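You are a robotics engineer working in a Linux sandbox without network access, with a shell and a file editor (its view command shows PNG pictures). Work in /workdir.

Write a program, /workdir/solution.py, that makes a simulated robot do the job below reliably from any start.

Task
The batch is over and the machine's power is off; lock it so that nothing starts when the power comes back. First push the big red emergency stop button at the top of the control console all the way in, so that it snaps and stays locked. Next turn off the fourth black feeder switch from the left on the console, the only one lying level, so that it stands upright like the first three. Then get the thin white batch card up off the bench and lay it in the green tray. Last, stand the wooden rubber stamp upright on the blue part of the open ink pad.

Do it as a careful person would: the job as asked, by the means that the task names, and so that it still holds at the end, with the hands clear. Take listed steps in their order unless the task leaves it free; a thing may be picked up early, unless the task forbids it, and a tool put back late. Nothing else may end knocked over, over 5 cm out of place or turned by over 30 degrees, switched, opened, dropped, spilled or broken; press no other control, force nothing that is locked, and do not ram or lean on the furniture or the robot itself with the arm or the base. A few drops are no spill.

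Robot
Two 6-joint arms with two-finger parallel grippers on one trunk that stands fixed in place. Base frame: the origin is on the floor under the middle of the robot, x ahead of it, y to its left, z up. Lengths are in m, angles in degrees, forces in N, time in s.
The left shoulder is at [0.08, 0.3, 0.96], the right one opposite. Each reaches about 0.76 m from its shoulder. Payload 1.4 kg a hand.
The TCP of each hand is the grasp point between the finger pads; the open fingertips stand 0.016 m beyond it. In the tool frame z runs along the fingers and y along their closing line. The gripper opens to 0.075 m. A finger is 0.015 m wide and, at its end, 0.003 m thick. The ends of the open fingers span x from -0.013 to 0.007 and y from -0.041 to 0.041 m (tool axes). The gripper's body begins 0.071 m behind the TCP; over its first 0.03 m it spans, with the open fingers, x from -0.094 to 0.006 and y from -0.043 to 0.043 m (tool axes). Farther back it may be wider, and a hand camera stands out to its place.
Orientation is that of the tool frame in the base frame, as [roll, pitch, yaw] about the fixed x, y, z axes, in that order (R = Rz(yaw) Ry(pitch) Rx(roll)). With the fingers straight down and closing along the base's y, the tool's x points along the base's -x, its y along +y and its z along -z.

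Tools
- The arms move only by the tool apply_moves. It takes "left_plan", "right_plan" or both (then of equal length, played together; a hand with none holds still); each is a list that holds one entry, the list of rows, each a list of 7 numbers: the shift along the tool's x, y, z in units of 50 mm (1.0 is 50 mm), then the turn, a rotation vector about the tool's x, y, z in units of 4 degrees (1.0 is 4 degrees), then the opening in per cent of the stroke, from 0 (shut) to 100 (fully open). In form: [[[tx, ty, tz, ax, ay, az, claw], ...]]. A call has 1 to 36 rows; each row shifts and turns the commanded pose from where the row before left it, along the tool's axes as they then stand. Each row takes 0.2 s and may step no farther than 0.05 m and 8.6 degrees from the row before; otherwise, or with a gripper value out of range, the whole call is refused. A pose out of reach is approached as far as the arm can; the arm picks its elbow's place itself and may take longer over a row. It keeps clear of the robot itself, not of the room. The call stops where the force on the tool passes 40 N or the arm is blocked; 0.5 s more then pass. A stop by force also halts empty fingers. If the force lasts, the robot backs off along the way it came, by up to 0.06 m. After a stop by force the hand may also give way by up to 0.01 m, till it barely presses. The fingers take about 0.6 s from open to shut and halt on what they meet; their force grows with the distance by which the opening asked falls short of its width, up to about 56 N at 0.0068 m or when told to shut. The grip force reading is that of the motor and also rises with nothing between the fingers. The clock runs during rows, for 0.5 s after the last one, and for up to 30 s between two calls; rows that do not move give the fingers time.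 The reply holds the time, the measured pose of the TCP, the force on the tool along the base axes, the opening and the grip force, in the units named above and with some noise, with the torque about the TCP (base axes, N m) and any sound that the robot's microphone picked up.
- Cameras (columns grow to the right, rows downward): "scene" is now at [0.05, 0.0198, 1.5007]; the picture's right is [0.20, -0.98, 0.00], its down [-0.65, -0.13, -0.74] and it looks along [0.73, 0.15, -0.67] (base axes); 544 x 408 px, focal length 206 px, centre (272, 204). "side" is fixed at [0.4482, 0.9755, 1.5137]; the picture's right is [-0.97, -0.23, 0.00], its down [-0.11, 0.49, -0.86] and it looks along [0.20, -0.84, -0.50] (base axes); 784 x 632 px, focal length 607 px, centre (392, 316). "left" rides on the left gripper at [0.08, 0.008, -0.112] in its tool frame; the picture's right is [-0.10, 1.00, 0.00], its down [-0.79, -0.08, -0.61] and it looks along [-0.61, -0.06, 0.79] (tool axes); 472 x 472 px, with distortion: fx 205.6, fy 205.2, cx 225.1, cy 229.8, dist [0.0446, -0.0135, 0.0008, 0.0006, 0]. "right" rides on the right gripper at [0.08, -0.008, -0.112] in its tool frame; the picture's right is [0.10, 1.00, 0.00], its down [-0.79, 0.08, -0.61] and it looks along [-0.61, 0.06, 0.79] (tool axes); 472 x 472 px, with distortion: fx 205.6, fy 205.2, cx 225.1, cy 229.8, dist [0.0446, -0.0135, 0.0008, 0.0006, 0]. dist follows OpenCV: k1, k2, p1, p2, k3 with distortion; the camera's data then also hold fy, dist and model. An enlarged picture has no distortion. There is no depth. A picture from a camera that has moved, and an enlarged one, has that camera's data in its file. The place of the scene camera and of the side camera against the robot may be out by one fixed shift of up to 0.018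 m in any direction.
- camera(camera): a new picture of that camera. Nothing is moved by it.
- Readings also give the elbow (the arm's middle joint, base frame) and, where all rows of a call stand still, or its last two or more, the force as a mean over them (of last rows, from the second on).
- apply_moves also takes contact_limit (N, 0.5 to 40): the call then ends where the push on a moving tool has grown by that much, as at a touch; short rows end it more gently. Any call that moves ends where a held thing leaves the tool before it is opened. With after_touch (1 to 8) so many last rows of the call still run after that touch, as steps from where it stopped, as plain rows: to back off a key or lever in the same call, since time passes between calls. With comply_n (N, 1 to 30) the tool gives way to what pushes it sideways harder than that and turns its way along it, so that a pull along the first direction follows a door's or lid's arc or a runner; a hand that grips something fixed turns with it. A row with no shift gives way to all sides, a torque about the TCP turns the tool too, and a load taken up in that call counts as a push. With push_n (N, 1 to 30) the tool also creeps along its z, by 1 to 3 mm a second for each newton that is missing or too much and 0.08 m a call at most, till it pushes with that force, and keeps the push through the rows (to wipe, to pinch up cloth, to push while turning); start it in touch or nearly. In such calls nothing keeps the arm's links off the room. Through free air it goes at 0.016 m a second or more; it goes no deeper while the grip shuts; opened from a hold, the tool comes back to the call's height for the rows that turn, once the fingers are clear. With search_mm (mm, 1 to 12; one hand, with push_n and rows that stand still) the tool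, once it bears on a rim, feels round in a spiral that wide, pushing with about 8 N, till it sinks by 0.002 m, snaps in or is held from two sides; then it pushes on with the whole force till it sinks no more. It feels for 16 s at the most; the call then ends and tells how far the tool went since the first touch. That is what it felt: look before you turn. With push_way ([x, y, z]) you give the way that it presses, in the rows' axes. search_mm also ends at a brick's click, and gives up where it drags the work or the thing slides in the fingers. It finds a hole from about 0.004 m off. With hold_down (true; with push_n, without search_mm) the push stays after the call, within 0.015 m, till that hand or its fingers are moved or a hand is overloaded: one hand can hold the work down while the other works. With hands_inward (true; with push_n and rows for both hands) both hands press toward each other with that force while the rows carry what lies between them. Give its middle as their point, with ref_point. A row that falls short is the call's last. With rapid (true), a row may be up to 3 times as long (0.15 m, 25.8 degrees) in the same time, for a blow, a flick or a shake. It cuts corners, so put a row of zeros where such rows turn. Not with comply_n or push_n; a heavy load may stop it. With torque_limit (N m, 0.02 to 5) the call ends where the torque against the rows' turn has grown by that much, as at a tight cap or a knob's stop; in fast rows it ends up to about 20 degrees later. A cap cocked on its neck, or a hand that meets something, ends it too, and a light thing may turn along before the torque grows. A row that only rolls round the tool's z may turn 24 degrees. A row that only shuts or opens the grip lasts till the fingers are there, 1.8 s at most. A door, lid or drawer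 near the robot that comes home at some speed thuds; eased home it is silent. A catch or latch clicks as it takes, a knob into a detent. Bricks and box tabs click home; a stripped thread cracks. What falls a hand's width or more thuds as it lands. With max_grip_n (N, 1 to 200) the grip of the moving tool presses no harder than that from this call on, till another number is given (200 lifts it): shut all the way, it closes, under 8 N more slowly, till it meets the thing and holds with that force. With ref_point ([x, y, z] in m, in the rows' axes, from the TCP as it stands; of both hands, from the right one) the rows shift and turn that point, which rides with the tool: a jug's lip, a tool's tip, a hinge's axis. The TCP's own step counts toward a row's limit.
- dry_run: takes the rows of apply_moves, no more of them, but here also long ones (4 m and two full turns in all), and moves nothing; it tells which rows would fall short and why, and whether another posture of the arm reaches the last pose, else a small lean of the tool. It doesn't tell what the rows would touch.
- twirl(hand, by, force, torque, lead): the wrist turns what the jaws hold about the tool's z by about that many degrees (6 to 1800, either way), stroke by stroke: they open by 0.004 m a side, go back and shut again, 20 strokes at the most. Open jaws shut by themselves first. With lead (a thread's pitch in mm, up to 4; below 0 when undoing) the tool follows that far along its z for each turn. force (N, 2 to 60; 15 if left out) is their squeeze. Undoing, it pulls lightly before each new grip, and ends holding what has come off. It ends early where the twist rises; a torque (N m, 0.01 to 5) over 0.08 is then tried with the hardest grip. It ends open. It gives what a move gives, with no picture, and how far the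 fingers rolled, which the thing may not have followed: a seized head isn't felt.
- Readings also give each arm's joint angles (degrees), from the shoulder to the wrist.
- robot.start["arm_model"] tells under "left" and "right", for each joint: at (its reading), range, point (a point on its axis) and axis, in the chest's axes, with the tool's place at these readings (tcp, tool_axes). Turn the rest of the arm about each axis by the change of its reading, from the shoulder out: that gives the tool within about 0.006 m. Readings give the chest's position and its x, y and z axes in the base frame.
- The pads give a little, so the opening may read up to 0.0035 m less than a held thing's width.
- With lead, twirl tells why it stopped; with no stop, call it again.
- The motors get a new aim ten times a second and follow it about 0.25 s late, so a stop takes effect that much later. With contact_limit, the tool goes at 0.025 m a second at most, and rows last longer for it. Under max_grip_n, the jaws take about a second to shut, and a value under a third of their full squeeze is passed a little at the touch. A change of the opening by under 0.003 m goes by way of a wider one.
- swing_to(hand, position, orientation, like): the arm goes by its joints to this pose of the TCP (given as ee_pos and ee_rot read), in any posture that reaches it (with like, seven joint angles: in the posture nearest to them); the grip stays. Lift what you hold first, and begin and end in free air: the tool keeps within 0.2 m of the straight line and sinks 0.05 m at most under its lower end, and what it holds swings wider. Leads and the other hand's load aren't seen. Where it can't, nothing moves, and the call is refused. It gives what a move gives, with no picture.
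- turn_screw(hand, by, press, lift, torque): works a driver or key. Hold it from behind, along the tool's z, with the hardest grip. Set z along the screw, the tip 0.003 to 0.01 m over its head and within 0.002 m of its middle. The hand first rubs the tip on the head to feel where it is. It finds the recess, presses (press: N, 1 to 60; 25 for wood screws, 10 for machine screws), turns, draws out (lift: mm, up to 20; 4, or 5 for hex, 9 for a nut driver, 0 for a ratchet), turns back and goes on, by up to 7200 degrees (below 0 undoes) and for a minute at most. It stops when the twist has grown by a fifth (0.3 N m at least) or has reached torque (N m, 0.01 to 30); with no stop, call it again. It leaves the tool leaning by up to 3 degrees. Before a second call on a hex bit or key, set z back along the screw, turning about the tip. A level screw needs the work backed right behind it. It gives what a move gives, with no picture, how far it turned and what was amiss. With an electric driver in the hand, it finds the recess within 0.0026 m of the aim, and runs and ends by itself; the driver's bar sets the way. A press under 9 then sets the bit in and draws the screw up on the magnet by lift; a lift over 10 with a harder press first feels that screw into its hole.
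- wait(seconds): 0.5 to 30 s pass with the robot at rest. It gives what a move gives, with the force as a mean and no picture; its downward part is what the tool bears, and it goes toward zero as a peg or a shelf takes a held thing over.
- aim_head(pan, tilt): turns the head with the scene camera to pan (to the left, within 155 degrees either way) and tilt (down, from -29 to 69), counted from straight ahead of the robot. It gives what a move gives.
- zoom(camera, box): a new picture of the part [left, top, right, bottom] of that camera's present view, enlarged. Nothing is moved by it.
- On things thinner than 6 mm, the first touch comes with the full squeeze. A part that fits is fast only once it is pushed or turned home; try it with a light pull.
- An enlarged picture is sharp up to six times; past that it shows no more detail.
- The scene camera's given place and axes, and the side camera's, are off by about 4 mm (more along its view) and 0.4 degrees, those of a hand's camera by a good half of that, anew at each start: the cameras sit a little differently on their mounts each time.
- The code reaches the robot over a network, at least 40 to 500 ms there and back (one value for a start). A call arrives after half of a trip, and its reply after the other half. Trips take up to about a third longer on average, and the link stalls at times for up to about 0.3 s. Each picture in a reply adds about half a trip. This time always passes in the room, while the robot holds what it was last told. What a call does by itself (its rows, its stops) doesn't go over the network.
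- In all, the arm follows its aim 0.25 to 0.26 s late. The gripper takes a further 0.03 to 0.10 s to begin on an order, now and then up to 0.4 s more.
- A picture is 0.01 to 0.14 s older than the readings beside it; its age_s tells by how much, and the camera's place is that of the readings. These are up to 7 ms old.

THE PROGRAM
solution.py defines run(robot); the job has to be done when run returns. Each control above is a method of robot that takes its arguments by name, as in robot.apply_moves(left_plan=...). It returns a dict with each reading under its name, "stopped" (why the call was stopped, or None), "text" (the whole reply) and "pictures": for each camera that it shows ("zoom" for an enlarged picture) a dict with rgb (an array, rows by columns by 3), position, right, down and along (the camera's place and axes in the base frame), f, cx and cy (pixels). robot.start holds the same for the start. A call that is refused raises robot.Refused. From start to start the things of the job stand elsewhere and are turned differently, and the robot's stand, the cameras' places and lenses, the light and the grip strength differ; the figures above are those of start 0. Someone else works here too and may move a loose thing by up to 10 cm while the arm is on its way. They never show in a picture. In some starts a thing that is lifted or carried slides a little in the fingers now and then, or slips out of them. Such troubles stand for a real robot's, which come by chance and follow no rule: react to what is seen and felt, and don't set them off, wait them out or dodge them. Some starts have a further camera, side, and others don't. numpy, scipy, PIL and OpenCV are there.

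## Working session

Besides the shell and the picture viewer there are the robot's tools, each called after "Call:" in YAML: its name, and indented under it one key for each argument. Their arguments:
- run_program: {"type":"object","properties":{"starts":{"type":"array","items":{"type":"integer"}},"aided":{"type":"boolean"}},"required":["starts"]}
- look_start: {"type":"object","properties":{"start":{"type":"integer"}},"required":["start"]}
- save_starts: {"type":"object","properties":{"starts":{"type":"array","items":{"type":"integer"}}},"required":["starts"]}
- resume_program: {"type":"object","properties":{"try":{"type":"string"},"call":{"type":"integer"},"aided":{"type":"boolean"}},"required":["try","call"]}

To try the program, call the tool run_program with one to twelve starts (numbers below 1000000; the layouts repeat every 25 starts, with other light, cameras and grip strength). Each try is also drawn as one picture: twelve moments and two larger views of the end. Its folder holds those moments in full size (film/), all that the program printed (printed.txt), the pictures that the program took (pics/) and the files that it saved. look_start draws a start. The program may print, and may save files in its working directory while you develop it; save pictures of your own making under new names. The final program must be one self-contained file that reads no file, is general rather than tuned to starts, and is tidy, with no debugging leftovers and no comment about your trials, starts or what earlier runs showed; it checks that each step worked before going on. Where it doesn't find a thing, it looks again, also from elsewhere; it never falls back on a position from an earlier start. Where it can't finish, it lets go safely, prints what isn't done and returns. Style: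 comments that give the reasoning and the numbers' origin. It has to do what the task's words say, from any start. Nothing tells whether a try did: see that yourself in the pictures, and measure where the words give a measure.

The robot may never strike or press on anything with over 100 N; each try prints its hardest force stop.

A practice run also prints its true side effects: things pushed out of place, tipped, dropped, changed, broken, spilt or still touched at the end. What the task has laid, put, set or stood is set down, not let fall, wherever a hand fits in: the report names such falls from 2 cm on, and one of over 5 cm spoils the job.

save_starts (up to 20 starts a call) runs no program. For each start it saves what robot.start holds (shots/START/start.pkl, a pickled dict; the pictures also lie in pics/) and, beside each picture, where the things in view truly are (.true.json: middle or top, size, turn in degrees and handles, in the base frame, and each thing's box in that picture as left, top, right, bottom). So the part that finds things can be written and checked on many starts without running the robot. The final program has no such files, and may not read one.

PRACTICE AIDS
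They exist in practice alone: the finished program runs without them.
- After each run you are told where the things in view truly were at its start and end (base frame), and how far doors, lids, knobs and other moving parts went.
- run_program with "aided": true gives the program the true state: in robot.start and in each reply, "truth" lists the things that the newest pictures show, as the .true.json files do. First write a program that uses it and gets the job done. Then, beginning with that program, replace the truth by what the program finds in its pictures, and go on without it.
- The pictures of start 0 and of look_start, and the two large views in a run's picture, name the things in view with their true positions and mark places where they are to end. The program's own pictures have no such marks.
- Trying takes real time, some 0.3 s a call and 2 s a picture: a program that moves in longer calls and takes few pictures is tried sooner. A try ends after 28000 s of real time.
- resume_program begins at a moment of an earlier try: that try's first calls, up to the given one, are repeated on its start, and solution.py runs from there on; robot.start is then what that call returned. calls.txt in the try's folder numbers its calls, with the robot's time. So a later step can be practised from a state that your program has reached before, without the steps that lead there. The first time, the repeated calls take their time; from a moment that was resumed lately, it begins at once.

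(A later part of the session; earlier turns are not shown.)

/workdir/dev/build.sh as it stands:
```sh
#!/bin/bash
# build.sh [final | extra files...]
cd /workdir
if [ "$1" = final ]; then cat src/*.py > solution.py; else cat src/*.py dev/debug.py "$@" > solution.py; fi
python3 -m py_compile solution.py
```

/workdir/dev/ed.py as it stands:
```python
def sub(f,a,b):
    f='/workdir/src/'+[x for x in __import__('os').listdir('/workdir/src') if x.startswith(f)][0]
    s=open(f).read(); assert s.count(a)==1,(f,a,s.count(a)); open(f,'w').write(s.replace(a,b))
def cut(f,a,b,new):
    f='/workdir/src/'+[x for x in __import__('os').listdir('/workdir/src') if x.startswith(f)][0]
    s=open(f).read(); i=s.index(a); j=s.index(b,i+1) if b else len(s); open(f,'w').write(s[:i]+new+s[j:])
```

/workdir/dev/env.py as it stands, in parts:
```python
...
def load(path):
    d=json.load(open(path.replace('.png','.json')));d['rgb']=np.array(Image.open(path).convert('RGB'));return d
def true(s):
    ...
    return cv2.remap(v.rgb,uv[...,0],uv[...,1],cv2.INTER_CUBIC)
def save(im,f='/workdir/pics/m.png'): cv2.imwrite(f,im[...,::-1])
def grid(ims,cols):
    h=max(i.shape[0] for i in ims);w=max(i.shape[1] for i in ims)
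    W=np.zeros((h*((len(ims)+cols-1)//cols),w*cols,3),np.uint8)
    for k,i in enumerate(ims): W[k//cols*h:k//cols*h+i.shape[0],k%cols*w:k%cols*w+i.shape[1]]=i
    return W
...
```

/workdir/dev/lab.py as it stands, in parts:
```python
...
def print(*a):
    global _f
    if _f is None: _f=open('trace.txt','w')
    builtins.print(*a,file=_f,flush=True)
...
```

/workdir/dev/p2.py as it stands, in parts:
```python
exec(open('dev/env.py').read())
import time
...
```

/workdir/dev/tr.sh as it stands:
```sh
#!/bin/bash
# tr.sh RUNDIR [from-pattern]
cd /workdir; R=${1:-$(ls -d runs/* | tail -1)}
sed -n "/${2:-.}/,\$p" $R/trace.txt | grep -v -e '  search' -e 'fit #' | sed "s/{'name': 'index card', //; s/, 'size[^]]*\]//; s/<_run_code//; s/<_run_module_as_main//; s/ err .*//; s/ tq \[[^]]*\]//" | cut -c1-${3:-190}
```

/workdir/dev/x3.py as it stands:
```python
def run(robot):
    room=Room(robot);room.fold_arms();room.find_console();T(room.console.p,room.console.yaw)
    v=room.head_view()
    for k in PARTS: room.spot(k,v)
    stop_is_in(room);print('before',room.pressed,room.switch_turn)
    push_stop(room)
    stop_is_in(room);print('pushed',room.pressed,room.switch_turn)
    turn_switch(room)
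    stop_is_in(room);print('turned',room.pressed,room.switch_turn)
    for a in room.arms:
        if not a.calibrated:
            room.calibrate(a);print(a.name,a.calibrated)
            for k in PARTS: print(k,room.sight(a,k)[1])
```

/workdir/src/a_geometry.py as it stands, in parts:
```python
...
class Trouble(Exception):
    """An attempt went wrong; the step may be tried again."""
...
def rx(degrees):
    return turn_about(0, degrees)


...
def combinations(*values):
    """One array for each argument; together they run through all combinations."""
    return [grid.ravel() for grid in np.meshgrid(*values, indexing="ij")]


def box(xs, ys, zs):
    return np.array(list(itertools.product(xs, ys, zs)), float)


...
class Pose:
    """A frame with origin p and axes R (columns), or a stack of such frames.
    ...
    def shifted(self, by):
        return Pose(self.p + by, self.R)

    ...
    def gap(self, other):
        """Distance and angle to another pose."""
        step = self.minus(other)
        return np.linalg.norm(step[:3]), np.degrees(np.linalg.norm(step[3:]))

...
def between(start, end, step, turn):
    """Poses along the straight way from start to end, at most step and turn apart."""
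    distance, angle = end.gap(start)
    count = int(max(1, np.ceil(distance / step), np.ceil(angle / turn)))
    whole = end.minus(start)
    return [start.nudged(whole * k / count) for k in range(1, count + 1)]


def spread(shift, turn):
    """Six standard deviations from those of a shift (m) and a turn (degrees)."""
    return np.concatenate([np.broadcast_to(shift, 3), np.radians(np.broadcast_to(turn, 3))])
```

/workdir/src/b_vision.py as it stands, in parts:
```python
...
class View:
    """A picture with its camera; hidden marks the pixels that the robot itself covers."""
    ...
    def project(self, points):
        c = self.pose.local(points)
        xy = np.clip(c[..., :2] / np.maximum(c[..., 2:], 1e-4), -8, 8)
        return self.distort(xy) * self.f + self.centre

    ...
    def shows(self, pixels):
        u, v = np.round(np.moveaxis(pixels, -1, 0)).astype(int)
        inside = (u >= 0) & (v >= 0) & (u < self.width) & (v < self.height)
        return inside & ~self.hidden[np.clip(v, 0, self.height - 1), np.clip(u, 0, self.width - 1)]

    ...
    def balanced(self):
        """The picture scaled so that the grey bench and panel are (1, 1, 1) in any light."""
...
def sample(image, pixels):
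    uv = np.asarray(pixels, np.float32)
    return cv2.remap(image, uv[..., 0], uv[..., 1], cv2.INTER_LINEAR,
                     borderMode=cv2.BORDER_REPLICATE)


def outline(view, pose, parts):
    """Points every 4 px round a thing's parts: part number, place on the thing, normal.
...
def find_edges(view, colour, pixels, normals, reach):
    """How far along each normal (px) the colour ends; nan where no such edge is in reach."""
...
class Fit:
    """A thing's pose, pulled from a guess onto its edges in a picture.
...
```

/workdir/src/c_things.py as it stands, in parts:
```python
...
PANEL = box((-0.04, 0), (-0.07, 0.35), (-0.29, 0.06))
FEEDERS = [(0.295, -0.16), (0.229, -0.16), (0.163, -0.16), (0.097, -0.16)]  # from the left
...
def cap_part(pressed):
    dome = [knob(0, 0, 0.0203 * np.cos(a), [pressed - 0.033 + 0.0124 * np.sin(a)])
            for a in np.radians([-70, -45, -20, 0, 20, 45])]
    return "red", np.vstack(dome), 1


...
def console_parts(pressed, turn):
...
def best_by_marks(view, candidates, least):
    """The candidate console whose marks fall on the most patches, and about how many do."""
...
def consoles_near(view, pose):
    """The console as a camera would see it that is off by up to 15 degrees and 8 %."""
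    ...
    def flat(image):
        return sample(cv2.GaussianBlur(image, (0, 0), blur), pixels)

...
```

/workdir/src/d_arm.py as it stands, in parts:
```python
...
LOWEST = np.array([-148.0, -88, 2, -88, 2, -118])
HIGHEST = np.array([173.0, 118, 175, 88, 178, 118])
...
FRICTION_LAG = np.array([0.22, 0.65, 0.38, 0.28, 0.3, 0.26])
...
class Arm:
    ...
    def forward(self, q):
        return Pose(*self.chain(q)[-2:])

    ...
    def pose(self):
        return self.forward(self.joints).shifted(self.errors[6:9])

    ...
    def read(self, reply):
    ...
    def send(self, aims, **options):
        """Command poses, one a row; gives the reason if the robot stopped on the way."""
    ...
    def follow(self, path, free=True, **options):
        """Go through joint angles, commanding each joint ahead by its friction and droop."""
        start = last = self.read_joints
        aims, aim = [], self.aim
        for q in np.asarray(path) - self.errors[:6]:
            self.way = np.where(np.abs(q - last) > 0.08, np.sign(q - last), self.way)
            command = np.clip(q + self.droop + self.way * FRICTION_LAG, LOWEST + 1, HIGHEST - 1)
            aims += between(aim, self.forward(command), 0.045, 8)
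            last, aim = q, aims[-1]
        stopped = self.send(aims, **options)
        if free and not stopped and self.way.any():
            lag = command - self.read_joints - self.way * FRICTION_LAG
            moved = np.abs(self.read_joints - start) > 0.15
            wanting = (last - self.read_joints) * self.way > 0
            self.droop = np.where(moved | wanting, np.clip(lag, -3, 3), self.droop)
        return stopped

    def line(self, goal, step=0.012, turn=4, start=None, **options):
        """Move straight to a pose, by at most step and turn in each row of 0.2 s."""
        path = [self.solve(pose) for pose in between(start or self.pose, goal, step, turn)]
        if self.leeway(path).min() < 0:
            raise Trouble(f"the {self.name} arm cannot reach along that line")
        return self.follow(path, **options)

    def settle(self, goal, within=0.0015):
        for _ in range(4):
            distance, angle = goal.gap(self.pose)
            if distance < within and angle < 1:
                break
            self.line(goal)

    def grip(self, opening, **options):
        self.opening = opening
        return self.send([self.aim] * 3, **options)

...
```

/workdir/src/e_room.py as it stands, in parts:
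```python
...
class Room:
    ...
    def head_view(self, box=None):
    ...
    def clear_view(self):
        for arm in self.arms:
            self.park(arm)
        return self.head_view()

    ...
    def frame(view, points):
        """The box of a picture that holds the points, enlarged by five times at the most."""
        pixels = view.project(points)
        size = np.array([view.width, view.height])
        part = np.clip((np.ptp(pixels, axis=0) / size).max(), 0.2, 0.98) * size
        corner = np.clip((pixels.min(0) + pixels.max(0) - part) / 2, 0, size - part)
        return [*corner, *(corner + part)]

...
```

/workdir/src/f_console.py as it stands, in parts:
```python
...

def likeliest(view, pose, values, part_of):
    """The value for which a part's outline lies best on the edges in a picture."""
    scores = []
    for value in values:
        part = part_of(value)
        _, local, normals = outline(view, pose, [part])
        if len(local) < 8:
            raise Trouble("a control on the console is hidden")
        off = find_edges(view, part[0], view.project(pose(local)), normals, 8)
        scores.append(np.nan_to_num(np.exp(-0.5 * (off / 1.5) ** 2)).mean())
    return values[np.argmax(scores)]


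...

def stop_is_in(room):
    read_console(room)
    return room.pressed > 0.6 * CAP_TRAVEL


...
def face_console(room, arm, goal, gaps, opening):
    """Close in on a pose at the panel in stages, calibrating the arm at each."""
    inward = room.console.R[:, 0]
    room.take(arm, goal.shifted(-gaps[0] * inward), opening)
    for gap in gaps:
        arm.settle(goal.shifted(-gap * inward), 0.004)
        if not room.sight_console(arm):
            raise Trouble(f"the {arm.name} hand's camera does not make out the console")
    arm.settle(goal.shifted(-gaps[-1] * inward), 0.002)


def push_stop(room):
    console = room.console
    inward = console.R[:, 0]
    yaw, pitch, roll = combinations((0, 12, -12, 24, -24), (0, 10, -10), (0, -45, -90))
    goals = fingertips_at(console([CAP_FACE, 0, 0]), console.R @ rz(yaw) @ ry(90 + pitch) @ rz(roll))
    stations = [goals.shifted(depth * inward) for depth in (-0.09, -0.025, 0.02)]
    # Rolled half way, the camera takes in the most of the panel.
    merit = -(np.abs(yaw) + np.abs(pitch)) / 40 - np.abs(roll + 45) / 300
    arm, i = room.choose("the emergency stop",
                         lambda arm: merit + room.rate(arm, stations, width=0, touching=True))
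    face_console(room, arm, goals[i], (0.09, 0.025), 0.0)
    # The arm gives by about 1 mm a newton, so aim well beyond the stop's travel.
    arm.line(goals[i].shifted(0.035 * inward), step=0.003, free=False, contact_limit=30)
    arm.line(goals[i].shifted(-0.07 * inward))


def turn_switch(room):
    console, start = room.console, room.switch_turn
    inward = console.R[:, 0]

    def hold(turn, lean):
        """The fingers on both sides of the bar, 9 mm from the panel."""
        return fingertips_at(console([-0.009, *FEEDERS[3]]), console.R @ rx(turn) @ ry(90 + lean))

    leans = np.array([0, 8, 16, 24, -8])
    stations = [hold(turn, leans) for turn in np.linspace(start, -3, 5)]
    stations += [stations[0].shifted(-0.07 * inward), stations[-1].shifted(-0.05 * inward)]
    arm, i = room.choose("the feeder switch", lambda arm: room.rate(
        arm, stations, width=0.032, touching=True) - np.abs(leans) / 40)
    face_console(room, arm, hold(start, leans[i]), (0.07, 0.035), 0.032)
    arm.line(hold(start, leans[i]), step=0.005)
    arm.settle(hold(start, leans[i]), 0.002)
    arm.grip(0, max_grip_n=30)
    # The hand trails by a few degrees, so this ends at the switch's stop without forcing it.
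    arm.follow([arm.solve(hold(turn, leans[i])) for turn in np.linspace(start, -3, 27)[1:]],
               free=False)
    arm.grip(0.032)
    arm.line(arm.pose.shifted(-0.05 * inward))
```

```bash
cd /workdir; dev/tr.sh runs/015_start3 "choose the em" 230; echo; dev/tr.sh runs/015_start6 "choose the em" 230 | head -22;  dev/tr.sh runs/015_start6 "calibrate" 230
```

```text
   choose the emergency stop {'left': (7, 45, 0.55), 'right': (0, 45, -inf)}
  25.1 l sweep<travel<calibrate 22 p [0.4596 0.3396 1.0686] lag [-1. -2.  2.] F [4. 2. 2.] w 0.0 45.3  
   learn agree 0.94 n 212 tool moved [ -2.7  -0.9 -10.1] [ 1.6  0.9 -2.1] left [ 0.4  0.6 -0.1] [-0.1  0.1  0.3]
  29.6 l sweep<travel<take 17 p [0.7002 0.1732 1.1625] lag [ 2. -3. -2.] F [-10.   3.  -2.] w 0.0 44.4  
   learn agree 0.92 n 156 tool moved [3.9 9.7 3.1] [ 1.2  0.3 -0.1] left [1.1 1.4 0. ] [-0.6  0.4 -0.1]
  31.5 l line<settle<face_console 5 p [0.7466 0.218  1.1669] lag [ 3.  1. -5.] F [-13.   3.  -2.] w 0.0 45.3  
   learn agree 0.94 n 149 tool moved [-0.5 -3.2 -0.9] [ 0.2 -0.1 -0.2] left [ 0.7  0.8 -0. ] [-0.4  0.4 -0.3]
  32.6 l line<settle<face_console 1 p [0.747  0.2182 1.1656] lag [-2.  2. 11.] F [-2. -0. -2.] w 0.0 45.4  
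  36.9 l line<push_stop 20 p [0.7735 0.2289 1.1686] lag [17. 32. -7.] F [ 8. -3.  2.] w 0.0 45.3 {'contact_limit': 30} ["stopped in row 16 (left hand): the force on the tool changed by as much as was asked; the commanded pose now 
  38.9 l line<push_stop 7 p [0.7153 0.1897 1.1645] lag [-4. -4.  6.] F [ 7. -1.  1.] w 0.0 45.6  
  51.5 l sweep<travel<park 52 p [0.0396 0.5396 1.0326] lag [-1. -3. -1.] F [2. 3. 3.] w 0.0 45.1  
   choose the feeder switch {'left': (2, 5, 1.8), 'right': (0, 5, -inf)}
  63.3 l sweep<travel<take 47 p [0.6688 0.2837 1.0075] lag [  0.   0. -10.] F [-2.  0.  2.] w 0.0319 0.0  
  64.1 l line<settle<face_console 1 p [0.6676 0.2808 1.0049] lag [-2. -3.  6.] F [ 7. -2. -1.] w 0.0319 0.1  
   learn agree 0.87 n 174 tool moved [ 2.   2.  -3.2] [-0.2  0.1 -0.3] left [-0. -0. -0.] [0. 0. 0.]
  65.6 l line<settle<face_console 3 p [0.6929 0.3036 1.0103] lag [ 1.  1. -4.] F [-13.   3.   1.] w 0.0319 0.1  
   learn agree 0.87 n 187 tool moved [-0.1 -2.9  0.2] [-0.1 -0.1 -0.2] left [ 0.  0. -0.] [ 0.1 -0.  -0. ]
  66.8 l line<settle<face_console 1 p [0.6933 0.3041 1.0092] lag [-2.  3.  3.] F [ 7. -2. -2.] w 0.0319 0.1  
  69.0 l line<turn_switch 8 p [0.7159 0.3301 1.0101] lag [ 2.  2. -7.] F [-4.  0.  1.] w 0.0319 0.0  
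  69.8 l line<settle<turn_switch 1 p [0.7172 0.3303 1.0078] lag [ 1.  2. -6.] F [-12.   3.   1.] w 0.0319 0.1  
  72.0 l grip<turn_switch 3 p [0.7185 0.3302 1.0077] lag [-1.  2. -6.] F [-2.  0.  0.] w 0.009 37.0 {'max_grip_n': 30} 
  77.8 l turn_switch 26 p [0.7217 0.3267 1.0046] lag [-1.  2.  6.] F [12. -3. -0.] w 0.009 36.7  ['heard: click']
  79.2 l grip<turn_switch 3 p [0.722  0.3257 1.0025] lag [-2.  3.  8.] F [ 7. -2. -1.] w 0.0319 0.0  
  80.8 l line<turn_switch 5 p [0.6885 0.2899 0.9979] lag [-3. -2.  9.] F [10. -2. -1.] w 0.0319 0.1  
  90.7 l sweep<travel<park 42 p [0.0399 0.5399 1.0326] lag [-1. -4. -1.] F [0. 3. 3.] w 0.0319 0.1  
  98.6 r sweep<travel<calibrate 34 p [ 0.3368 -0.0072  1.0699] lag [-1. -1.  3.] F [3. 3. 3.] w 0.075 0.1  
   learn agree 0.88 n 205 tool moved [-5.9 -8.3 -9. ] [ 0.7  1.7 -0.4] left [1.5 1.4 0.3] [-1.1  1.   0.1]
   surprise 1.0 [ 2.5 -7.9  1.1] [-0.   0.5  1.9]
   learn agree 0.92 n 34 tool moved [-3.  3. -0.] [ 0.   0.  -0.1] left [-0.1 -4.8  1.1] [-0.   0.5  1.7]
   note pad [0.3903 0.2235 0.874 ] -148 console frame [-0.332  0.255] 167
   surprise 0.6 [-2.3 -2.6  0.1] [0.6 0.9 0.4]
   learn agree 0.84 n 91 tool moved [ 0.   1.2 -0.5] [-0.  -0.1  0.1] left [-1.9 -1.2  0.2] [0.6 0.7 0.5]
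   note stamp [0.6298 0.0798 0.874 ] 29 console frame [-0.2632 -0.0157] -15

   choose the emergency stop {'left': (0, 45, -inf), 'right': (5, 45, 0.59)}
  29.2 r sweep<travel<calibrate 27 p [ 0.4432 -0.1946  1.0735] lag [-2.  3.  0.] F [ 2. -1.  2.] w 0.0 38.2  
   learn agree 0.78 n 163 tool moved [ 16.8  -7.6 -28. ] [-1.6  2.8 -1.4] left [-0.1 -0.4  0.2] [-0.1  1.3 -0.1]
  33.6 r sweep<travel<take 15 p [ 0.6831 -0.2377  1.1628] lag [ 3. -0.  1.] F [-9. -1. -2.] w 0.0 37.1  
  34.5 r line<settle<face_console 1 p [ 0.6835 -0.2402  1.169 ] lag [-2. -1. 12.] F [-3. -0. -2.] w 0.0 37.7  
   learn agree 0.89 n 176 tool moved [-0.9  6.8 13.8] [ 0.3 -0.2  0.5] left [-1.2 -0.4  0.1] [ 0.  -0.6  0.3]
  37.0 r line<settle<face_console 6 p [ 0.7466 -0.2407  1.1726] lag [ 5.  1. -6.] F [-9. -1. -2.] w 0.0 37.6  
  37.9 r line<settle<face_console 1 p [ 0.7495 -0.2375  1.1685] lag [ 3.  2. -6.] F [-7. -1. -1.] w 0.0 37.9  
   learn agree 0.91 n 157 tool moved [ 1.6 -1.9  3.8] [ 0.1  0.1 -0.2] left [-1.3 -0.5  0. ] [ 0.1 -0.5  0.3]
  39.2 r line<settle<face_console 1 p [ 0.7497 -0.2407  1.1634] lag [-5.  2. 11.] F [2. 0. 1.] w 0.0 38.2  
  40.1 r line<settle<face_console 1 p [ 0.7484 -0.238   1.1681] lag [-5.  3. 11.] F [ 7.  2. -0.] w 0.0 37.4  
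  43.1 r line<push_stop 20 p [ 0.7669 -0.2381  1.176 ] lag [41.  4. -6.] F [-1.  0.  0.] w 0.0 37.5 {'contact_limit': 30} ["stopped in row 10 (right hand): the force on the tool changed by as much as was asked; the commanded pose 
  45.0 r line<push_stop 6 p [ 0.7045 -0.2399  1.163 ] lag [-5.  1. 11.] F [8. 1. 2.] w 0.0 37.9  
  55.0 r sweep<travel<park 39 p [ 0.0558 -0.5377  1.0343] lag [-2.  3. -1.] F [ 1. -4.  3.] w 0.0 38.0  
   choose the feeder switch {'left': (0, 5, -inf), 'right': (2, 5, 1.71)}
  65.9 r sweep<travel<take 44 p [ 0.7355 -0.1346  1.0059] lag [ 2. -2. -2.] F [-9. -3.  2.] w 0.0319 0.1  
  66.7 r line<settle<face_console 1 p [ 0.7344 -0.1307  1.0081] lag [-1. -0. 17.] F [ 3.  1. -3.] w 0.0319 0.1  
  67.6 r line<settle<face_console 1 p [ 0.7353 -0.1344  1.011 ] lag [-1. -6. 12.] F [ 4.  1. -0.] w 0.0319 0.0  
   learn agree 0.74 n 159 tool moved [ 3.6  7.  -3.6] [-0.4  1.6  0.1] left [-0.4 -0.  -0.2] [-0.1 -0.4  0.2]
  69.3 r line<settle<face_console 3 p [ 0.7697 -0.1349  1.0192] lag [ 1. -2. -7.] F [-2.  1.  0.] w 0.0319 0.1  
  70.2 r line<settle<face_console 1 p [ 0.7697 -0.1327  1.0119] lag [ -1.   1. -14.] F [ 4.  0. -0.] w 0.0319 0.0  
   learn agree 0.83 n 171 tool moved [ 1.  -3.3  1.6] [-0.1 -0.  -0.3] left [-0.2 -0.  -0.1] [ 0.  -0.1  0. ]
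  29.2 r sweep<travel<calibrate 27 p [ 0.4432 -0.1946  1.0735] lag [-2.  3.  0.] F [ 2. -1.  2.] w 0.0 38.2  
   learn agree 0.78 n 163 tool moved [ 16.8  -7.6 -28. ] [-1.6  2.8 -1.4] left [-0.1 -0.4  0.2] [-0.1  1.3 -0.1]
  33.6 r sweep<travel<take 15 p [ 0.6831 -0.2377  1.1628] lag [ 3. -0.  1.] F [-9. -1. -2.] w 0.0 37.1  
  34.5 r line<settle<face_console 1 p [ 0.6835 -0.2402  1.169 ] lag [-2. -1. 12.] F [-3. -0. -2.] w 0.0 37.7  
   learn agree 0.89 n 176 tool moved [-0.9  6.8 13.8] [ 0.3 -0.2  0.5] left [-1.2 -0.4  0.1] [ 0.  -0.6  0.3]
  37.0 r line<settle<face_console 6 p [ 0.7466 -0.2407  1.1726] lag [ 5.  1. -6.] F [-9. -1. -2.] w 0.0 37.6  
  37.9 r line<settle<face_console 1 p [ 0.7495 -0.2375  1.1685] lag [ 3.  2. -6.] F [-7. -1. -1.] w 0.0 37.9  
   learn agree 0.91 n 157 tool moved [ 1.6 -1.9  3.8] [ 0.1  0.1 -0.2] left [-1.3 -0.5  0. ] [ 0.1 -0.5  0.3]
  39.2 r line<settle<face_console 1 p [ 0.7497 -0.2407  1.1634] lag [-5.  2. 11.] F [2. 0. 1.] w 0.0 38.2  
  40.1 r line<settle<face_console 1 p [ 0.7484 -0.238   1.1681] lag [-5.  3. 11.] F [ 7.  2. -0.] w 0.0 37.4  
  43.1 r line<push_stop 20 p [ 0.7669 -0.2381  1.176 ] lag [41.  4. -6.] F [-1.  0.  0.] w 0.0 37.5 {'contact_limit': 30} ["stopped in row 10 (right hand): the force on the tool changed by as much as was asked; the commanded pose 
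  45.0 r line<push_stop 6 p [ 0.7045 -0.2399  1.163 ] lag [-5.  1. 11.] F [8. 1. 2.] w 0.0 37.9  
  55.0 r sweep<travel<park 39 p [ 0.0558 -0.5377  1.0343] lag [-2.  3. -1.] F [ 1. -4.  3.] w 0.0 38.0  
   choose the feeder switch {'left': (0, 5, -inf), 'right': (2, 5, 1.71)}
  65.9 r sweep<travel<take 44 p [ 0.7355 -0.1346  1.0059] lag [ 2. -2. -2.] F [-9. -3.  2.] w 0.0319 0.1  
  66.7 r line<settle<face_console 1 p [ 0.7344 -0.1307  1.0081] lag [-1. -0. 17.] F [ 3.  1. -3.] w 0.0319 0.1  
  67.6 r line<settle<face_console 1 p [ 0.7353 -0.1344  1.011 ] lag [-1. -6. 12.] F [ 4.  1. -0.] w 0.0319 0.0  
   learn agree 0.74 n 159 tool moved [ 3.6  7.  -3.6] [-0.4  1.6  0.1] left [-0.4 -0.  -0.2] [-0.1 -0.4  0.2]
  69.3 r line<settle<face_console 3 p [ 0.7697 -0.1349  1.0192] lag [ 1. -2. -7.] F [-2.  1.  0.] w 0.0319 0.1  
  70.2 r line<settle<face_console 1 p [ 0.7697 -0.1327  1.0119] lag [ -1.   1. -14.] F [ 4.  0. -0.] w 0.0319 0.0  
   learn agree 0.83 n 171 tool moved [ 1.  -3.3  1.6] [-0.1 -0.  -0.3] left [-0.2 -0.  -0.1] [ 0.  -0.1  0. ]
  71.4 r line<settle<face_console 1 p [ 0.7689 -0.133   1.0073] lag [-1.  2. -9.] F [1. 0. 1.] w 0.0319 0.0  
  72.3 r line<settle<face_console 1 p [ 0.77   -0.1333  1.0112] lag [ 1.  1. -1.] F [-6. -3.  2.] w 0.0319 0.0  
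  74.5 r line<turn_switch 7 p [ 0.8048 -0.134   1.0155] lag [ 1. -2. -8.] F [-2.  0.  0.] w 0.0319 0.1  
  75.4 r line<settle<turn_switch 1 p [ 0.8049 -0.1335  1.0146] lag [  0.  -2. -15.] F [-7. -1.  2.] w 0.0319 0.2  
  76.3 r line<settle<turn_switch 1 p [ 0.8048 -0.1343  1.0146] lag [  1.  -3. -18.] F [-4. -1.  2.] w 0.0319 0.0  
  77.1 r line<settle<turn_switch 1 p [ 0.8044 -0.1319  1.0143] lag [  0.   0. -24.] F [-7. -2.  2.] w 0.0319 0.1  
  78.0 r line<settle<turn_switch 1 p [ 0.8044 -0.1319  1.0141] lag [  1.  -1. -26.] F [-5. -1.  3.] w 0.0319 0.1  
  80.1 r grip<turn_switch 3 p [ 0.8045 -0.132   1.0093] lag [  0.  -1. -22.] F [-2. -1.  2.] w 0.009 27.9 {'max_grip_n': 30} 
  86.0 r turn_switch 26 p [ 0.8047 -0.1364  1.0046] lag [  0.   0. -16.] F [-13.  -3.   0.] w 0.009 28.1  ['heard: click']
  87.4 r grip<turn_switch 3 p [ 0.8044 -0.1369  1.0026] lag [  0.   1. -13.] F [-9. -2. -1.] w 0.0319 0.0  
  89.1 r line<turn_switch 5 p [ 0.7532 -0.1393  0.9845] lag [-2.  1. 11.] F [11.  4. -2.] w 0.0319 0.1  
 100.1 r sweep<travel<park 47 p [ 0.0604 -0.5381  1.0312] lag [-2.  4. -1.] F [-0. -2.  2.] w 0.0319 0.0  
 107.3 l sweep<travel<calibrate 29 p [0.4177 0.1123 1.0741] lag [-2.  1.  3.] F [ 4. -1.  2.] w 0.075 0.0  
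   learn agree 0.95 n 213 tool moved [ 4.2 -4.4 -8.2] [-4.6  2.5  0.7] left [ 0.  -0.  -0.4] [ 0.2  0.6 -0.1]
   surprise 29.9 [ 13.2 -19.8  -3.8] [  2.6   1.3 -82. ]
   learn agree 0.65 n 26 tool moved [-0.6 -0.3  4.3] [-0.5  0.2  0. ] left [-1.2 -2.1  5.3] [ 2.  -0.5 -0. ]
   note tray [ 0.6417 -0.471   0.8767] 123 console frame [-0.1888 -0.2374] 122
   surprise 1.8 [-2.9  1.8  4.2] [-1.4 -0.8  5.7]
   learn agree 0.83 n 126 tool moved [ 0.7 -1.1 -2.5] [0.2 0.1 0.1] left [-1.7  1.6  0.2] [-1.2 -0.7  5.8]
   note stamp [ 0.5957 -0.272   0.8767] 0 console frame [-0.2343 -0.0383] 0
```

```bash
cd /workdir; cat > dev/m1.py <<'EOF'
exec(open('dev/env.py').read())
import matplotlib; matplotlib.use('Agg'); import matplotlib.pyplot as plt
fs=sorted(glob.glob('runs/*/moves.pkl'));print(fs)
fig,ax=plt.subplots(2,3,figsize=(14,8))
for n,f in enumerate(fs):
    M=[m for m in pickle.load(open(f,'rb')) if m[1] and not m[2] and m[9]]
    for j in range(6):
        dq=np.array([m[6][j]-m[3][j] for m in M]);e=np.array([m[5][j]-m[6][j] for m in M])
        ax.flat[j].plot(np.arcsinh(dq*5),e,'.',ms=4)
        ax.flat[j].set_ylim(-2,2);ax.flat[j].grid(True)
plt.tight_layout();plt.savefig('pics/m.png',dpi=70)
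EOF
python3 dev/m1.py; grep -A3 -h "push_stop" runs/009_start1/trace.txt | cut -c1-330 | head
```

```text
  37.1 l line<push_stop<_run_code 19 p [0.7153 0.2198 1.1713] lag [23.  3.  1.] F [2. 0. 1.] tq [0.01, 0.1, -0.01] w 0.0 45.3 {'contact_limit': 30} ['heard: click', "stopped in row 18 (left hand): the force on the tool changed by as much as was asked; the commanded pose now lies on the row's line, as far along as the tool got"]
  39.1 l line<push_stop<_run_code 7 p [0.6387 0.2221 1.1782] lag [-4. -2.  3.] F [ 8. -0.  1.] tq [-0.02, 0.08, -0.05] w 0.0 45.3  
   fit #9 red agree 0.95 n 264
   learn agree 0.95 n 264 tool moved [ 0.2 -0.  -1.8] [ 0.   0.3 -0.1] left [ 0. -0. -0.] [ 0.  -0.1  0.1] err [-0.9  0.7  0.1  2.8 -2.5  3.5] [ 6.  6.  3. -0.  0.  0.]
   choose the feeder switch 5 of 10 [np.float64(1.69), 'left', 0]Traceback (most recent call last):
  File "/workdir/dev/m1.py", line 2, in <module>
    import matplotlib; matplotlib.use('Agg'); import matplotlib.pyplot as plt
    ^^^^^^^^^^^^^^^^^
ModuleNotFoundError: No module named 'matplotlib'
```

View /workdir/pics/m.png

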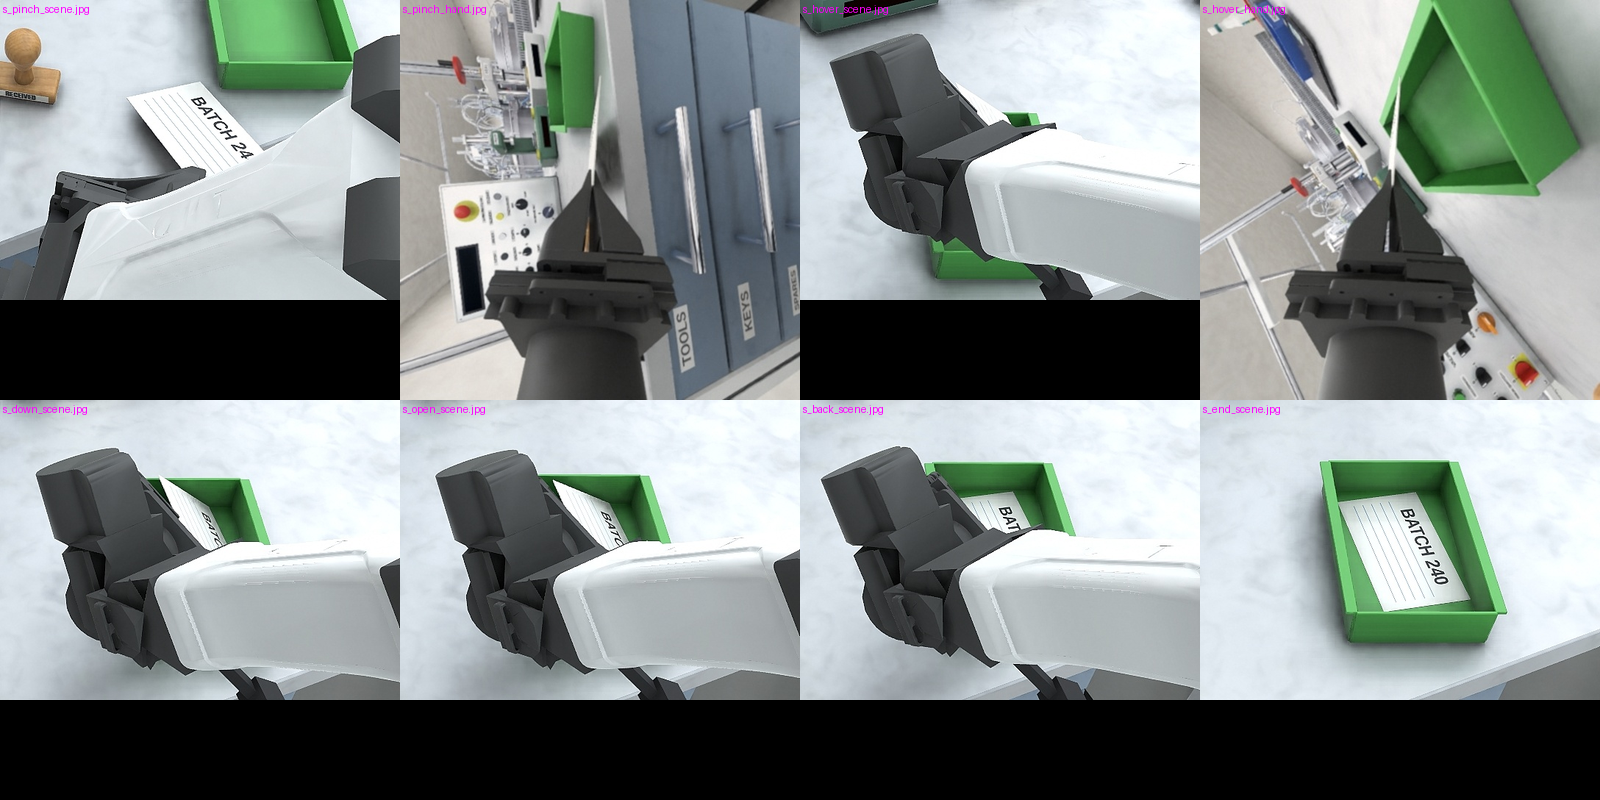

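```bash
cd /workdir; cat > dev/m1.py <<'EOF'
exec(open('dev/env.py').read())
fs=sorted(glob.glob('runs/*/moves.pkl'));print(fs)
M=[m for f in fs for m in pickle.load(open(f,'rb')) if m[1] and not m[2] and m[9]]
print(len(M))
edges=[-200,-8,-2,-0.6,-0.15,0.15,0.6,2,8,200]
for j in range(6):
    dq=np.array([m[6][j]-m[3][j] for m in M]);e=np.array([m[5][j]-m[6][j] for m in M])
    print(j,' '.join('%5.2f±%.2f(%2d)'%(np.median(e[k]),np.std(e[k]),k.sum()) if k.any() else ' '*14 for a,b in zip(edges,edges[1:]) for k in [(dq>a)&(dq<=b)]))
M=pickle.load(open('runs/015_start6/moves.pkl','rb'))
for m in M[2:22]:
    print(m[0][0],int(m[1]),'want',(m[4]-m[3])[:4].round(2),'did',(m[6]-m[3])[:4].round(2),'lag',(m[5]-m[6])[:4].round(2),'way',m[7][:4].astype(int),'droop',m[8][:4].round(2))
EOF
python3 dev/m1.py
```

```text
['runs/011_start2/moves.pkl', 'runs/011_start4/moves.pkl', 'runs/012_start5/moves.pkl', 'runs/013_start5/moves.pkl', 'runs/014_start2/moves.pkl', 'runs/014_start4/moves.pkl', 'runs/015_start3/moves.pkl', 'runs/015_start6/moves.pkl', 'runs/015_start8/moves.pkl']
113
0 -0.41±0.26(31) -0.16±0.09( 7) -0.18±0.16( 8) -0.15±0.13( 6) -0.14±0.22(17)  0.12±0.18(15)  0.25±0.07( 6)  0.11±0.19( 3)  0.19±0.19(20)
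1  0.08±0.45(31) -0.63±0.37(19) -0.72±0.18( 5) -0.99±0.21( 4) -0.08±0.88(12)  0.50±0.36( 5)  0.58±0.26( 9)  0.33±0.28( 7)  0.58±0.26(21)
2 -0.43±0.51(24) -0.36±0.44(17) -0.62±0.23( 6) -0.27±0.21( 3)  0.62±0.86(10)  0.42±0.37( 4)  0.36±0.00( 1)  0.60±0.31( 9)  0.10±0.52(39)
3 -0.15±0.35(42) -0.26±0.38(11) -0.50±0.00( 1) -0.65±0.51( 4)  0.07±0.54( 7)  0.24±0.54( 5)  0.50±0.14( 5)  0.37±0.39(19)  0.37±0.31(19)
4 -0.30±0.06( 5) -0.26±0.09( 8) -0.11±0.23(19) -0.19±0.25(17) -0.08±0.25(26)  0.14±0.30(15)  0.15±0.20( 9)  0.38±0.17( 8)  0.08±0.41( 6)
5 -0.24±0.38(10) -0.51±0.26( 6)  0.21±0.32( 4) -0.28±0.27( 8)  0.09±0.23(24)  0.01±0.30(24)  0.26±0.27(12)  0.18±0.21(11)  0.23±0.27(14)
r 1 want [110.68  -7.24  35.79 -92.65] did [110.56  -7.67  36.03 -91.67] lag [ 0.59 -0.26  0.51 -0.7 ] way [ 1 -1  1 -1] droop [ 0.25 -0.05  0.38  0.57]
r 1 want [ -5.66  44.89 -47.49 -16.27] did [ -5.33  45.11 -46.93 -16.5 ] lag [-0.17  0.82 -0.81 -0.47] way [-1  1 -1 -1] droop [ 0.37  0.39  0.13 -0.42]
r 1 want [-0.33 -0.22 -0.56  0.22] did [-0.34 -0.11 -0.66  0.16] lag [-0.16 -0.59 -0.71  0.15] way [-1 -1 -1  1] droop [ 0.05  0.17 -0.43 -0.19]
r 1 want [ -1.83  15.16 -20.77   5.95] did [ -1.99  14.85 -20.36   5.18] lag [ 0.    1.03 -1.11  0.92] way [-1  1 -1  1] droop [ 0.06  0.06 -0.33 -0.13]
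r 1 want [ 0.16  0.31 -0.41  0.77] did [ 0.3   0.68 -1.06  1.19] lag [ 0.31  0.66 -0.46  0.5 ] way [ 1  1 -1  1] droop [ 0.22  0.38 -0.73  0.64]
r 1 want [ 0.03 -0.54  1.95 -1.65] did [ 0.   -0.17  1.89 -1.21] lag [ 0.33 -1.01  0.36 -0.5 ] way [ 1 -1  1 -1] droop [ 0.09  0.01 -0.08  0.22]
r 1 want [ 0.02 -0.37  0.06 -0.44] did [ 0.1  -0.33  0.02 -0.3 ] lag [ 0.26 -1.05  0.41 -0.64] way [ 1 -1  1 -1] droop [ 0.11 -0.36 -0.02 -0.22]
r 0 want [ -0.9   19.04 -33.9   14.72] did [-0.1   4.65 -9.87  5.43] lag [0. 0. 0. 0.] way [0 0 0 0] droop [ 0.11 -0.4   0.03 -0.36]
r 1 want [  0.78 -14.92  26.19 -11.61] did [  0.59 -14.45  26.61 -12.26] lag [ 0.41 -1.13 -0.03  0.37] way [ 1 -1  1 -1] droop [0. 0. 0. 0.]
r 1 want [-103.38  -44.06   14.71  109.04] did [-103.15  -44.42   14.72  108.94] lag [-0.45 -0.29  0.37  0.37] way [-1 -1  1  1] droop [0. 0. 0. 0.]
r 1 want [ 108.86   62.54  -19.1  -113.  ] did [ 108.74   62.99  -19.18 -112.76] lag [-0.33  0.55 -0.32 -0.43] way [-1  1 -1 -1] droop [-0.23  0.36 -0.01  0.09]
r 1 want [ 0.12 -0.45  0.08 -0.25] did [ 0.31 -0.23 -0.04  0.16] lag [-0.08 -0.97 -0.2  -0.84] way [ 1 -1 -1 -1] droop [-0.11 -0.1   0.06 -0.15]
r 1 want [-0.19 -0.22  0.11 -0.41] did [-0.3  -0.04  0.02 -0.59] lag [-0.41 -1.16  0.54 -0.66] way [-1 -1  1 -1] droop [-0.3  -0.32  0.06 -0.56]
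r 1 want [ -1.42   6.38 -11.44   3.53] did [ -1.63   5.95 -11.55   3.18] lag [-0.21  0.57 -0.11  0.25] way [-1  1 -1  1] droop [-0.19 -0.51  0.16 -0.38]
r 1 want [0.21 0.43 0.11 0.35] did [0.32 0.5  0.06 0.15] lag [0.12 0.5  0.71 0.45] way [1 1 1 1] droop [ 0.01 -0.08  0.27 -0.03]
r 1 want [ 0.15  0.04  0.23 -0.04] did [0.15 0.07 0.59 0.16] lag [0.12 0.47 0.34 0.24] way [1 1 1 1] droop [-0.1  -0.15  0.33  0.17]
r 1 want [-0.   -0.03 -0.37 -0.21] did [ 0.02  0.05 -0.52 -0.04] lag [ 0.09  0.42 -0.27 -0.48] way [ 1  1 -1 -1] droop [-0.1  -0.15 -0.04 -0.04]
r 1 want [ -0.81   8.97 -17.36   8.29] did [ -0.88   8.72 -17.59   8.57] lag [-0.25  0.75 -0.04 -0.2 ] way [-1  1 -1  1] droop [-0.1  -0.15  0.11 -0.2 ]
r 1 want [ 0.08  0.25  0.23 -0.28] did [ 0.02  0.14 -0.06 -0.08] lag [-0.19  0.87  1.01 -0.96] way [-1  1  1 -1] droop [-0.03  0.1   0.34 -0.48]
r 1 want [ 0.06  0.11  0.29 -0.2 ] did [-0.05 -0.02  0.26 -0.44] lag [-0.14  1.    1.04 -0.72] way [-1  1  1 -1] droop [-0.03  0.22  0.63 -0.68]
```

```bash
cd /workdir; ls runs/015_start6/pics | tr '\n' ' '; python3 - <<'EOF'
exec(open('dev/env.py').read())
ims=[]
for s in (3,6):
    t=true(s)
    for f in sorted(glob.glob(f'runs/015_start{s}/pics/*zoom*.png')):
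        v=View(load(f))
        if abs(v.pose.p[2]-1.5)<0.05 and v.shows(v.project(t['console'](PANEL))).mean()>0.4 and v.f[0]>500:
            print(f,v.f)
            u=v.project(t['console']([0,0.12,-0.08])).astype(int)
            ims.append(cv2.resize(v.rgb,None,fx=1.2,fy=1.2,interpolation=cv2.INTER_CUBIC))
save(grid([ims[1],ims[3],ims[-3],ims[-1]],2))
EOF
```

```text
000_left.json 000_left.png 000_right.json 000_right.png 000_scene.json 000_scene.png 000_side.json 000_side.png 009_scene.json 009_scene.png 011_scene.json 011_scene.png 012_zoom.json 012_zoom.png 013_scene.json 013_scene.png 014_zoom.json 014_zoom.png 015_zoom.json 015_zoom.png 016_zoom.json 016_zoom.png 017_zoom.json 017_zoom.png 018_zoom.json 018_zoom.png 019_scene.json 019_scene.png 020_zoom.json 020_zoom.png 023_right.json 023_right.png 024_zoom.json 024_zoom.png 028_right.json 028_right.png 029_zoom.json 029_zoom.png 032_right.json 032_right.png 043_scene.json 043_scene.png 044_zoom.json 044_zoom.png 050_right.json 050_right.png 054_right.json 054_right.png 072_scene.json 072_scene.png 073_zoom.json 073_zoom.png 076_left.json 076_left.png 077_zoom.json 077_zoom.png 078_left.json 078_left.png 079_left.json 079_left.png 080_zoom.json 080_zoom.png 081_left.json 081_left.png 082_zoom.json 082_zoom.png 083_zoom.json 083_zoom.png 084_zoom.json 084_zoom.png 085_left.json 085_left.png 086_zoom.json 086_zoom.png runs/015_start3/pics/012_zoom.png [719.3 719.3]
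runs/015_start3/pics/019_zoom.png [715.8 715.8]
runs/015_start3/pics/038_zoom.png [715.8 715.8]
runs/015_start3/pics/060_zoom.png [715.8 715.8]
runs/015_start6/pics/012_zoom.png [843. 843.]
runs/015_start6/pics/020_zoom.png [820.9 820.9]
runs/015_start6/pics/044_zoom.png [820.9 820.9]
runs/015_start6/pics/073_zoom.png [820.9 820.9]
```

View /workdir/pics/m.png

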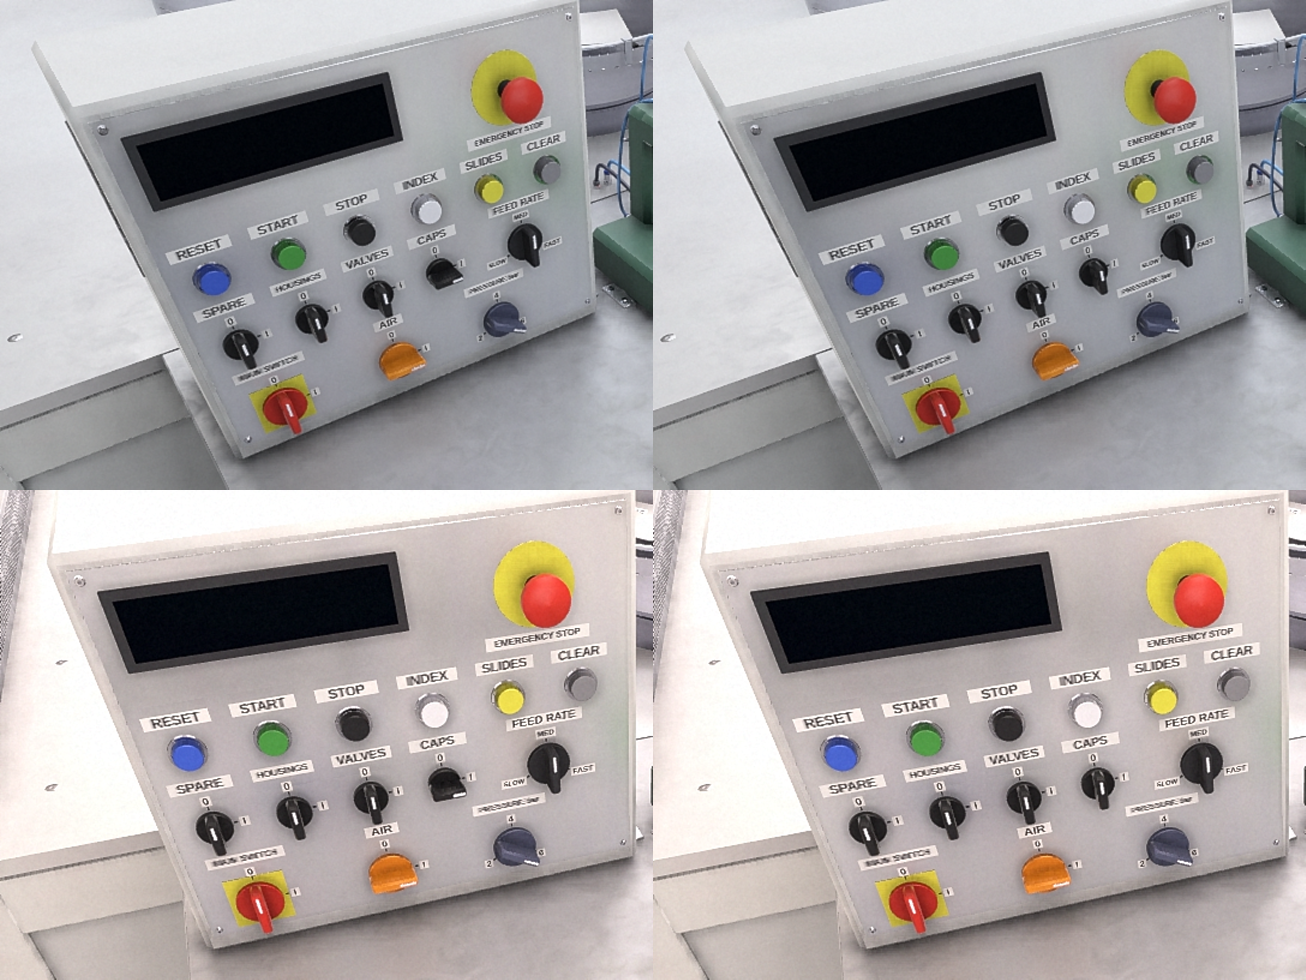

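```bash
cd /workdir; cat > /tmp/e2.py <<'EOF'
exec(open('dev/ed.py').read())
cut('f_', 'def likeliest(', 'def stop_is_in', '''def cap_travel(view, console):
    """How far the stop is in: where its outline lies best on the edges of the red."""
    travels, scores = np.arange(-0.002, 0.0121, 0.0005), []
    for travel in travels:
        _, local, normals = outline(view, console, [cap_part(travel)])
        if len(local) < 8:
            raise Trouble("the emergency stop is hidden")
        off = find_edges(view, "red", view.project(console(local)), normals, 8)
        scores.append(np.nan_to_num(np.exp(-0.5 * (off / 1.5) ** 2)).mean())
    return travels[np.argmax(scores)]


def pointer_turn(view, console):
    """The fourth switch's turn: where its white pointer stands out most from the black bar."""
    turn, y, z = combinations(np.arange(-12, 103, 3), *[np.linspace(-0.001, 0.001, 3)] * 2)
    bars = console * Pose(np.column_stack([0 * y, y, z]) + [0, *FEEDERS[3]], rx(turn))
    lines = box([-0.0242], (0, -0.0027, 0.0027), np.linspace(0.005, 0.012, 6))
    light = sample(view.balanced().mean(2), view.project(bars(lines))).reshape(-1, 3, 6)
    return turn[np.argmax((light[:, 0] - light[:, 1:].max(1)).mean(1))]


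def read_console(room):
    """Measure both controls against the rest of the panel."""
    wide = room.clear_view()
    view = room.head_view(room.frame(wide, room.console(PANEL)))
    console = Fit(view, console_parts(room.pressed, room.switch_turn)[3:], room.console,
                  room.console, spread(0.005, 0.5)).pose
    view = room.head_view(room.frame(wide, console([[-0.04, -0.03, 0.03], [-0.03, 0.12, -0.18]])))
    room.pressed, room.switch_turn = cap_travel(view, console), pointer_turn(view, console)


''')
sub('f_', '''    arm.settle(goal.shifted(-gaps[-1] * inward), 0.002)
''','''    arm.settle(goal.shifted(-gaps[-1] * inward))
''')
sub('f_', '''        arm.settle(goal.shifted(-gap * inward), 0.004)
''','''        arm.line(goal.shifted(-gap * inward))
''')
sub('f_', '''    # The arm gives by about 1 mm a newton, so aim well beyond the stop's travel.
    arm.line(goals[i].shifted(0.035 * inward), step=0.003, free=False, contact_limit=30)
''','''    arm.line(goals[i].shifted(0.006 * inward), step=0.004, free=False)
    # It takes over 20 N to snap in. Friction would set a contact limit off before that.
    arm.send([arm.aim] * 15, push_n=30, push_way=(inward @ arm.pose.R).tolist())
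''')
sub('f_', '''(-0.09, -0.025, 0.02)''','''(-0.09, -0.025, 0.025)''')
sub('f_', '''9 mm from the panel''','''11 mm from the panel''')
sub('f_', '''[-0.009, *FEEDERS[3]]''','''[-0.011, *FEEDERS[3]]''')
sub('f_', '''    arm.settle(hold(start, leans[i]), 0.002)
''','''    arm.settle(hold(start, leans[i]))
''')
cut('d_', '''        start = last = self.read_joints
''', '    def line(', '''        start = last = self.read_joints
        aims, aim = [], self.aim
        for q in np.asarray(path) - self.errors[:6]:
            going = np.abs(q - last) > 0.25  # joints stick and slip by about as much
            self.way, last = np.where(going, np.sign(q - last), self.way), np.where(going, q, last)
            command = np.clip(q + self.droop + self.way * FRICTION_LAG, LOWEST + 1, HIGHEST - 1)
            aims += between(aim, self.forward(command), 0.045, 8)
            aim = aims[-1]
        stopped = self.send(aims, **options)
        if free and not stopped:
            lag = np.clip(command - self.read_joints - self.way * FRICTION_LAG, -2, 2)
            moved = np.abs(self.read_joints - start) > 0.15
            wanting = (q - self.read_joints) * self.way > 0
            self.droop += 0.7 * (lag - self.droop) * (moved | wanting)
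        return stopped

''')
cut('d_', '    def settle(', '    def grip(', '''    def settle(self, goal):
        for _ in range(3):
            distance, angle = goal.gap(self.pose)
            if distance < 0.003 and angle < 1.5:
                break
            self.line(goal)

''')
EOF
python3 /tmp/e2.py; python3 - <<'EOF'
exec(open('/workdir/dev/env.py').read())
for s in (3,6):
    t=true(s)
    for f in sorted(glob.glob(f'/workdir/runs/015_start{s}/pics/*zoom*.png')):
        v=View(load(f))
        if abs(v.pose.p[2]-1.5)<0.05 and v.shows(v.project(t['console'](PANEL))).mean()>0.4 and v.f[0]>500:
            _,c=best_by_marks(v,consoles_near(v,t['console']),12)
            c=Fit(v,console_parts(0,90)[3:],c,t['console'],spread(0.03,2),(14,10,7,4,3,3)).pose
            print(f,cap_travel(v,c),pointer_turn(v,c))
EOF
dev/build.sh dev/x3.py; cat runs/015_start8/trace.txt | grep choose
```

```text
/workdir/runs/015_start3/pics/012_zoom.png 0.0005 90
/workdir/runs/015_start3/pics/019_zoom.png 0.0005 90
/workdir/runs/015_start3/pics/038_zoom.png 0.0005 90
/workdir/runs/015_start3/pics/060_zoom.png 0.001 -3
/workdir/runs/015_start6/pics/012_zoom.png 0.0 90
/workdir/runs/015_start6/pics/020_zoom.png 0.0 90
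/workdir/runs/015_start6/pics/044_zoom.png 0.0 90
/workdir/runs/015_start6/pics/073_zoom.png 0.0 0
   choose the emergency stop {'left': (0, 45, -inf), 'right': (14, 45, 1.15)}
```

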